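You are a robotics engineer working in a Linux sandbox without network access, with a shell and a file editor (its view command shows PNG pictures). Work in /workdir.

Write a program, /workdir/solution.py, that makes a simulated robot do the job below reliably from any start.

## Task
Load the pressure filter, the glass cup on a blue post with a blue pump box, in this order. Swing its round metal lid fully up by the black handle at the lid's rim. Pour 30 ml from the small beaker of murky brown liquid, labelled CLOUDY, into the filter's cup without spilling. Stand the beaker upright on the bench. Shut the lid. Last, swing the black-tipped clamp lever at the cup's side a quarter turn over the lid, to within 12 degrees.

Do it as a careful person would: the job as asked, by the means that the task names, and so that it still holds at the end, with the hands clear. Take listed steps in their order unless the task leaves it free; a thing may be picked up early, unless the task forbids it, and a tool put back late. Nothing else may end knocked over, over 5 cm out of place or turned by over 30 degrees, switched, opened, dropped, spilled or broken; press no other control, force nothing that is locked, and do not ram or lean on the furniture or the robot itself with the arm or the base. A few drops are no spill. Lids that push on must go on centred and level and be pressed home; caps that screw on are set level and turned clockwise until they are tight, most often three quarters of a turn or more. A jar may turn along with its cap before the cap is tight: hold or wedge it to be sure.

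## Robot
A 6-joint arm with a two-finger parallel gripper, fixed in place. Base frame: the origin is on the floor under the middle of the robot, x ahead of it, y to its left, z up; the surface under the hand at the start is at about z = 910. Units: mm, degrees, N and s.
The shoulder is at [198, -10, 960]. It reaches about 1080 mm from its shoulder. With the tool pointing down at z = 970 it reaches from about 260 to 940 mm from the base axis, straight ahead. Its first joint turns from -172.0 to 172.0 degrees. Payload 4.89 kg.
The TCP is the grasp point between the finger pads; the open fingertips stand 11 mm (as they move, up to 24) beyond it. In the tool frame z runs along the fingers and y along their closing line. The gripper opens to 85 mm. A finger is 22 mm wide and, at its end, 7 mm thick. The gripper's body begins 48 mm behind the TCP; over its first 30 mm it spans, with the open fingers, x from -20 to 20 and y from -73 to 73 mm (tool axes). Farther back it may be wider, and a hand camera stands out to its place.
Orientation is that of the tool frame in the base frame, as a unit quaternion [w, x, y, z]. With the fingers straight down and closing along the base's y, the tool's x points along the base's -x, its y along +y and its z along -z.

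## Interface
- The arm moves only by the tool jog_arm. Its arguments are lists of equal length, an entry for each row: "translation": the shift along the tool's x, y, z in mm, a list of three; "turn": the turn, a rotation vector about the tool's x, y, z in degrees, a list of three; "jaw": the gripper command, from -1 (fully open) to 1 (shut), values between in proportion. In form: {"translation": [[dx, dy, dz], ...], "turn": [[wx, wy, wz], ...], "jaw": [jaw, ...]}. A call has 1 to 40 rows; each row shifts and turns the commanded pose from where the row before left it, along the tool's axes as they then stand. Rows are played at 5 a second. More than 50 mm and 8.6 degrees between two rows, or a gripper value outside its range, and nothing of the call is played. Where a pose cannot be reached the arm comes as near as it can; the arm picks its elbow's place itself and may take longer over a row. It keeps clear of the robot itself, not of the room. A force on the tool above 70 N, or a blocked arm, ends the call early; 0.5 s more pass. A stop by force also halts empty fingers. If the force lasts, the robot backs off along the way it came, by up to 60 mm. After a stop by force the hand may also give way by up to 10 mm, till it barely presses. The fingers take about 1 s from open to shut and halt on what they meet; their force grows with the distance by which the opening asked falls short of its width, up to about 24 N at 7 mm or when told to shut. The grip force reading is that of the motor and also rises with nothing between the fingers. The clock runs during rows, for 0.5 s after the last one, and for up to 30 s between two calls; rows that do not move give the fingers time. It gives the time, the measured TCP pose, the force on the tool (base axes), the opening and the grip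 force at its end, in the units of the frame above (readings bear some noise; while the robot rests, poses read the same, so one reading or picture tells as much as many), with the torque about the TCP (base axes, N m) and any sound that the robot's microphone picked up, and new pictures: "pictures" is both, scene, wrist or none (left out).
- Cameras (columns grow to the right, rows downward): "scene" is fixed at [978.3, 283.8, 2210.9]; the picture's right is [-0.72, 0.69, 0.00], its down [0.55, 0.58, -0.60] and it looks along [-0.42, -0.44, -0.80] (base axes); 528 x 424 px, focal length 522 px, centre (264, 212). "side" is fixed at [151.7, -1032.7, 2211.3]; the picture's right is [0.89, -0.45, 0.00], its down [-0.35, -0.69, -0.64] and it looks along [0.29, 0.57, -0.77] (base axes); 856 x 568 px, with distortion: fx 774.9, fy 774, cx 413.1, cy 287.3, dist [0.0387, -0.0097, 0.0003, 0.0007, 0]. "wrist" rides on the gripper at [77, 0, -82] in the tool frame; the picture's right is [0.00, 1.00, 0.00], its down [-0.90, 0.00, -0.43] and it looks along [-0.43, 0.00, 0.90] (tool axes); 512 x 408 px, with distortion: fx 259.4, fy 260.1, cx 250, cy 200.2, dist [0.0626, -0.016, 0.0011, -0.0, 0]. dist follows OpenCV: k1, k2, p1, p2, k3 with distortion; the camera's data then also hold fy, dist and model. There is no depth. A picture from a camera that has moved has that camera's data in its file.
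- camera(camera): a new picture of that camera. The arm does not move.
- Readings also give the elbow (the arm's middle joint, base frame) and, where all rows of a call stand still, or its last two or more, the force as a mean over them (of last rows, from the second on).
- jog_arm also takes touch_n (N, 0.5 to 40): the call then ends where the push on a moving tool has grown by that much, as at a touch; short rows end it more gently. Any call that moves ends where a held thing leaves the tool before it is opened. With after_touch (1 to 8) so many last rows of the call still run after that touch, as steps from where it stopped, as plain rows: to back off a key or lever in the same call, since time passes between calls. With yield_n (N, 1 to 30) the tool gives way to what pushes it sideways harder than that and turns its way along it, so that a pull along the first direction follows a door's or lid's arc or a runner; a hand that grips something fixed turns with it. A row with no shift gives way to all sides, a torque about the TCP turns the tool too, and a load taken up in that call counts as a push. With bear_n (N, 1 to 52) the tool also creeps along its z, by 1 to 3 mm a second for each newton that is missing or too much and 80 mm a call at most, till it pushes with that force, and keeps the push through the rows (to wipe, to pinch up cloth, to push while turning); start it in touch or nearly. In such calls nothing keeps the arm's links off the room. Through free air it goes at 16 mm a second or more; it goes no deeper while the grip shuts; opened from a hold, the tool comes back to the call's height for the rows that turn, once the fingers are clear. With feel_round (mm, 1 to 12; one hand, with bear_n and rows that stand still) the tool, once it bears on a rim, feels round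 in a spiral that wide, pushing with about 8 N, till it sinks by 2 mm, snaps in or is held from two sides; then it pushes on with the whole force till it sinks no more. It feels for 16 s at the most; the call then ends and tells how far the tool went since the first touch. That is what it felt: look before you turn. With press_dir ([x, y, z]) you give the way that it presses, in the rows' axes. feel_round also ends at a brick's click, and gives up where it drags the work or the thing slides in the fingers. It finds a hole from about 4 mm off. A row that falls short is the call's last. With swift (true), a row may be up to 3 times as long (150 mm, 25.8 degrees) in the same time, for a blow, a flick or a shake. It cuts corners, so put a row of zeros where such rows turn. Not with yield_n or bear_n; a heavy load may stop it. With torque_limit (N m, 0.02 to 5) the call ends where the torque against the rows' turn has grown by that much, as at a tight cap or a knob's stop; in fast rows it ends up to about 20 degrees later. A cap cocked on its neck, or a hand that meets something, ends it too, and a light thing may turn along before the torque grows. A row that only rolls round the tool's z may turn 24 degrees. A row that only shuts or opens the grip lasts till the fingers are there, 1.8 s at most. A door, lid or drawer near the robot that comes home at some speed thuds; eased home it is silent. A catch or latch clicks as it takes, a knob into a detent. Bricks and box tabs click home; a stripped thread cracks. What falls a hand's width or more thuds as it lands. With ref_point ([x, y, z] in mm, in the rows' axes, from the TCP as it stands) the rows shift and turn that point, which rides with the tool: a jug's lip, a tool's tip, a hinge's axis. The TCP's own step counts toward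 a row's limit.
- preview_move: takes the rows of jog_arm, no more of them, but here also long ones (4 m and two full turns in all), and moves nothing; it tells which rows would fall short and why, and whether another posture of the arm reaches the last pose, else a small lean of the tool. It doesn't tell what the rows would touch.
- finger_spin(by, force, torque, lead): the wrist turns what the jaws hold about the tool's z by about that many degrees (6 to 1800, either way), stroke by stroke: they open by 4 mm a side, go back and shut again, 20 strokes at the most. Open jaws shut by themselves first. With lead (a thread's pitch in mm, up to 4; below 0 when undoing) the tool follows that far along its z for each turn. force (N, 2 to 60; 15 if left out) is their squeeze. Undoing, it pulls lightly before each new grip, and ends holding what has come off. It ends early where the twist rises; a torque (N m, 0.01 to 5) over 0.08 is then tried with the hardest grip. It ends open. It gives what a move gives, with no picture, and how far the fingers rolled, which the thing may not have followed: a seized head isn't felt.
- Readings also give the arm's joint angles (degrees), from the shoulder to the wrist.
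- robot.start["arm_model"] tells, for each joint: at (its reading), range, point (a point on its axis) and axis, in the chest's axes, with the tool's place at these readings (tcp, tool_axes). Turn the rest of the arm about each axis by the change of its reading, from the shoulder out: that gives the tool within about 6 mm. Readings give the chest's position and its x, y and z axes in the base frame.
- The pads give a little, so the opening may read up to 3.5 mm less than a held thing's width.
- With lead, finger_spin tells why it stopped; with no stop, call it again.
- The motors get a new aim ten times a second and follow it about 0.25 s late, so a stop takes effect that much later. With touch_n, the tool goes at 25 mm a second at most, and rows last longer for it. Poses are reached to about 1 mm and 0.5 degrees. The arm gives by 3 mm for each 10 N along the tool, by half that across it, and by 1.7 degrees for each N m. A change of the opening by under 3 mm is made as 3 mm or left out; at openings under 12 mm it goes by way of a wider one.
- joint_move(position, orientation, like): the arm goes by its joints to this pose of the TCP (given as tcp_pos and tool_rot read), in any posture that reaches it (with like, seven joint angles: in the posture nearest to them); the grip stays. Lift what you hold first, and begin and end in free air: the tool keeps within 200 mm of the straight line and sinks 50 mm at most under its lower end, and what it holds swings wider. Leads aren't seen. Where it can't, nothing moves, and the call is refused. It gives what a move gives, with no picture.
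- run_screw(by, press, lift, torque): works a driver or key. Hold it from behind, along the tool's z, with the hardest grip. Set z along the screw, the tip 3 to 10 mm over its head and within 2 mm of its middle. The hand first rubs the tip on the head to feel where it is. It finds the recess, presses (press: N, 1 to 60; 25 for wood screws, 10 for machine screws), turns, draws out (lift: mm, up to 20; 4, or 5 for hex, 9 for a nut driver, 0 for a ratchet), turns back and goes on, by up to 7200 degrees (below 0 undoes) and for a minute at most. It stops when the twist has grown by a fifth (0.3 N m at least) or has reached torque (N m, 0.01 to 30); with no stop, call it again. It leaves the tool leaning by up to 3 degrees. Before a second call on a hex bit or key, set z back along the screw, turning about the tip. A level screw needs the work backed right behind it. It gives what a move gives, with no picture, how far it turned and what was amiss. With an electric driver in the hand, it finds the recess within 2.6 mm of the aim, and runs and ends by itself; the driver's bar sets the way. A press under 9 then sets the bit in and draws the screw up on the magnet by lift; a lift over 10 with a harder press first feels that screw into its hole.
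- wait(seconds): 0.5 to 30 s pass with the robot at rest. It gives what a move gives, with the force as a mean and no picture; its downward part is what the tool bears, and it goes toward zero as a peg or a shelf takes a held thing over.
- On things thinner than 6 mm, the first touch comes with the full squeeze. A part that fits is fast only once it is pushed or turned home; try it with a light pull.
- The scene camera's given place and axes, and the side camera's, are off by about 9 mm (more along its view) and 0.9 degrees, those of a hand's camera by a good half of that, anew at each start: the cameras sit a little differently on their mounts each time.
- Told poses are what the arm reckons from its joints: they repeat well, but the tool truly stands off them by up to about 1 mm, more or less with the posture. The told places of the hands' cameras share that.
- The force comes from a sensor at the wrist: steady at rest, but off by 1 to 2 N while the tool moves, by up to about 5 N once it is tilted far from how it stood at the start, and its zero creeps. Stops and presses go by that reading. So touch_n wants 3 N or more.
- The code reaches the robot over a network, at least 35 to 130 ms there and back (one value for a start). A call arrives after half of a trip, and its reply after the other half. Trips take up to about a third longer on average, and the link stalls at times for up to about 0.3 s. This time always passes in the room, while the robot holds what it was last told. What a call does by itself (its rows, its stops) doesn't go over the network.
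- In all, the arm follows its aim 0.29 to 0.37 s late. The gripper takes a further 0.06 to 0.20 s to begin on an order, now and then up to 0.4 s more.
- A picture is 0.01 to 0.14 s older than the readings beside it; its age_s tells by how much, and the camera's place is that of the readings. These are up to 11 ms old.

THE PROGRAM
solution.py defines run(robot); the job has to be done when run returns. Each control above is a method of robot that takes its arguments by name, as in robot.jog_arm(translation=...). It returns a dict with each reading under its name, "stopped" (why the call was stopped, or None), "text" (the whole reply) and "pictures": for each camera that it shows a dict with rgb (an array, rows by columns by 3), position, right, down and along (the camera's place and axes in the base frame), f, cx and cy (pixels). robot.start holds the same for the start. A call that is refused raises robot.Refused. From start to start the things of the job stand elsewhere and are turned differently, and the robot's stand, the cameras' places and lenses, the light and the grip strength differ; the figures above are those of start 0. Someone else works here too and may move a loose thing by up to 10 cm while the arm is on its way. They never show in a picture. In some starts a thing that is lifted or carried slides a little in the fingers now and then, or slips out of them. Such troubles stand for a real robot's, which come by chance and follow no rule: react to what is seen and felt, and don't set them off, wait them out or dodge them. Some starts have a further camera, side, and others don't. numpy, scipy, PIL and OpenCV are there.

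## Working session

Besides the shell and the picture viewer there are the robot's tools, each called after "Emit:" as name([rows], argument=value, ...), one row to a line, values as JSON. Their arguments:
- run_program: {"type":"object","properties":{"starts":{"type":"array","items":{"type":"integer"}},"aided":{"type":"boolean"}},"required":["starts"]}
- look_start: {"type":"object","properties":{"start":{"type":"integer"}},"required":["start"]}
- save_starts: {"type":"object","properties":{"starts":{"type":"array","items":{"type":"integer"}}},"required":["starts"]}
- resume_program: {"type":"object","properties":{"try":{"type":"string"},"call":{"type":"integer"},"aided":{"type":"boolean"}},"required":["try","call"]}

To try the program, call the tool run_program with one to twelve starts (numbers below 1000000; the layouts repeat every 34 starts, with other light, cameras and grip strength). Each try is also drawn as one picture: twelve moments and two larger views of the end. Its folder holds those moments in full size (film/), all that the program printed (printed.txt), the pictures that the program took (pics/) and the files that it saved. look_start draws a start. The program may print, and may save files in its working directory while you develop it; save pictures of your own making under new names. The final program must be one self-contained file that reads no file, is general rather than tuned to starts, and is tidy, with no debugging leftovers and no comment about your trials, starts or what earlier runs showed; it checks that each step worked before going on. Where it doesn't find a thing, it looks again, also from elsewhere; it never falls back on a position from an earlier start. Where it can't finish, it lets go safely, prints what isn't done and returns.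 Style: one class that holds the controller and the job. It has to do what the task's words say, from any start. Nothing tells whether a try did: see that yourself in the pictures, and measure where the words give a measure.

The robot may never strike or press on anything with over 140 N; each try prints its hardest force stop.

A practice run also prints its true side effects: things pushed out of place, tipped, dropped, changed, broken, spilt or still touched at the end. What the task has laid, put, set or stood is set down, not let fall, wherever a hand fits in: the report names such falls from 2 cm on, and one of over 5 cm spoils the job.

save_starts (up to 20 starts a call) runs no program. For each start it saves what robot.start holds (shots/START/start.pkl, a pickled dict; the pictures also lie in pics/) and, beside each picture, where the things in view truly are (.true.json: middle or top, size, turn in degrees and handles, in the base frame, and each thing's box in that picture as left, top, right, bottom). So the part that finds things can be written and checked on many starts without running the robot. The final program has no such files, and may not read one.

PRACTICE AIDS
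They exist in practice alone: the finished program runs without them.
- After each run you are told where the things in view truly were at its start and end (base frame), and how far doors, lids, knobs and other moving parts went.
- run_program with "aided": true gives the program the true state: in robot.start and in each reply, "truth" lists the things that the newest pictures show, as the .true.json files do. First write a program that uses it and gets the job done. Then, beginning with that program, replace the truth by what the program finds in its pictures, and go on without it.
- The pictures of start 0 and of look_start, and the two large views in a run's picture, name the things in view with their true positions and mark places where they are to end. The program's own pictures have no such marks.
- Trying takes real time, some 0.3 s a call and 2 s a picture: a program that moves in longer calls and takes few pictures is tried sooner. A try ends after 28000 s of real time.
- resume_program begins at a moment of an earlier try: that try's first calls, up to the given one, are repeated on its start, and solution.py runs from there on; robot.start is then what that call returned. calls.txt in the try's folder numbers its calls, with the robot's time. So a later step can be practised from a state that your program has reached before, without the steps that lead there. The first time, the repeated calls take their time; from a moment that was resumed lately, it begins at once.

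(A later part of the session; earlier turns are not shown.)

View /workdir/v/m.png

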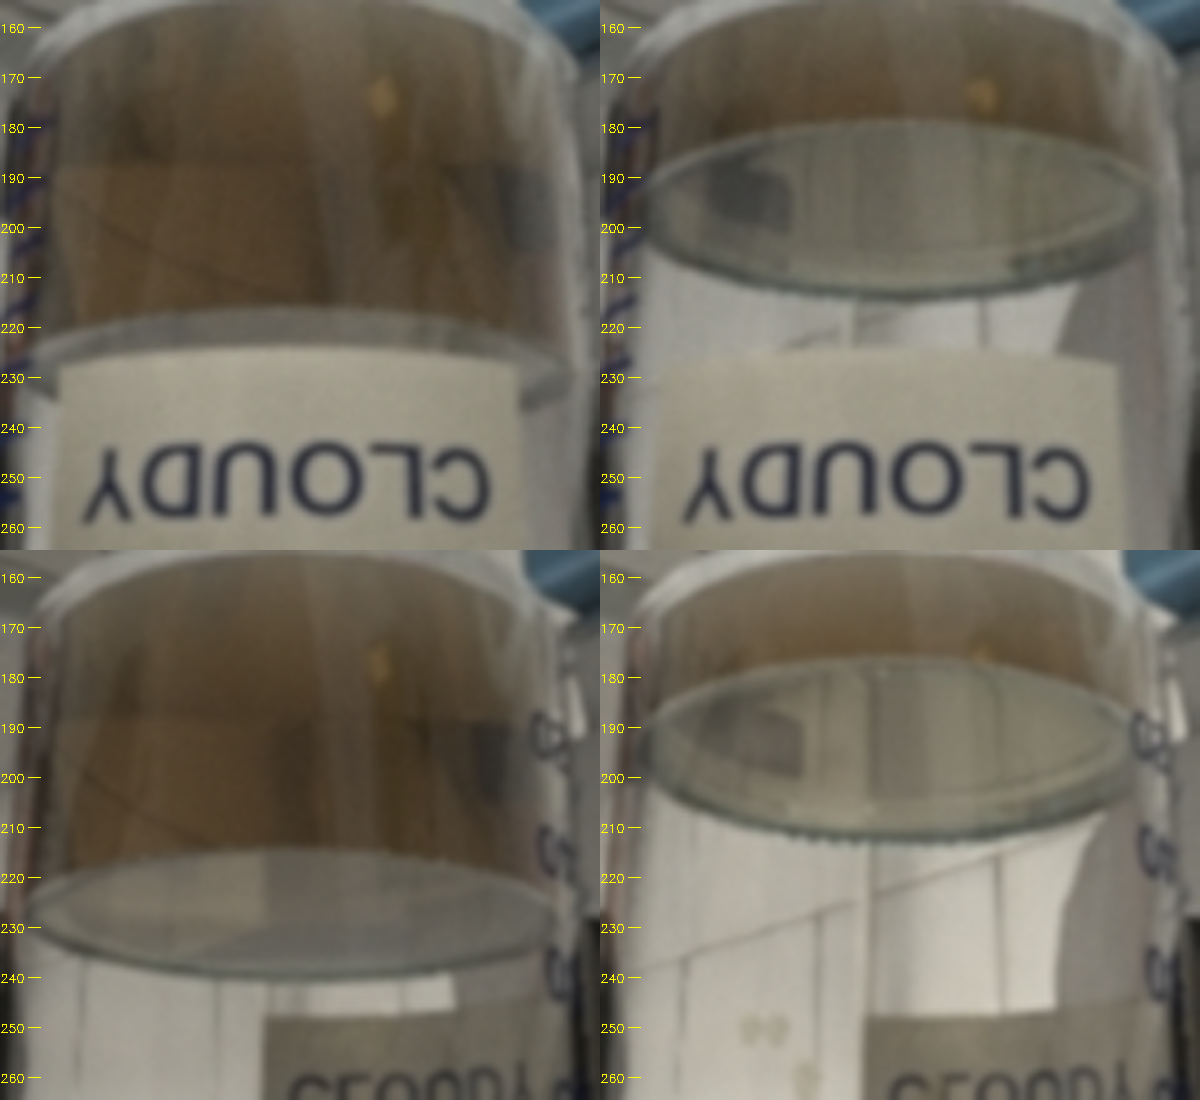

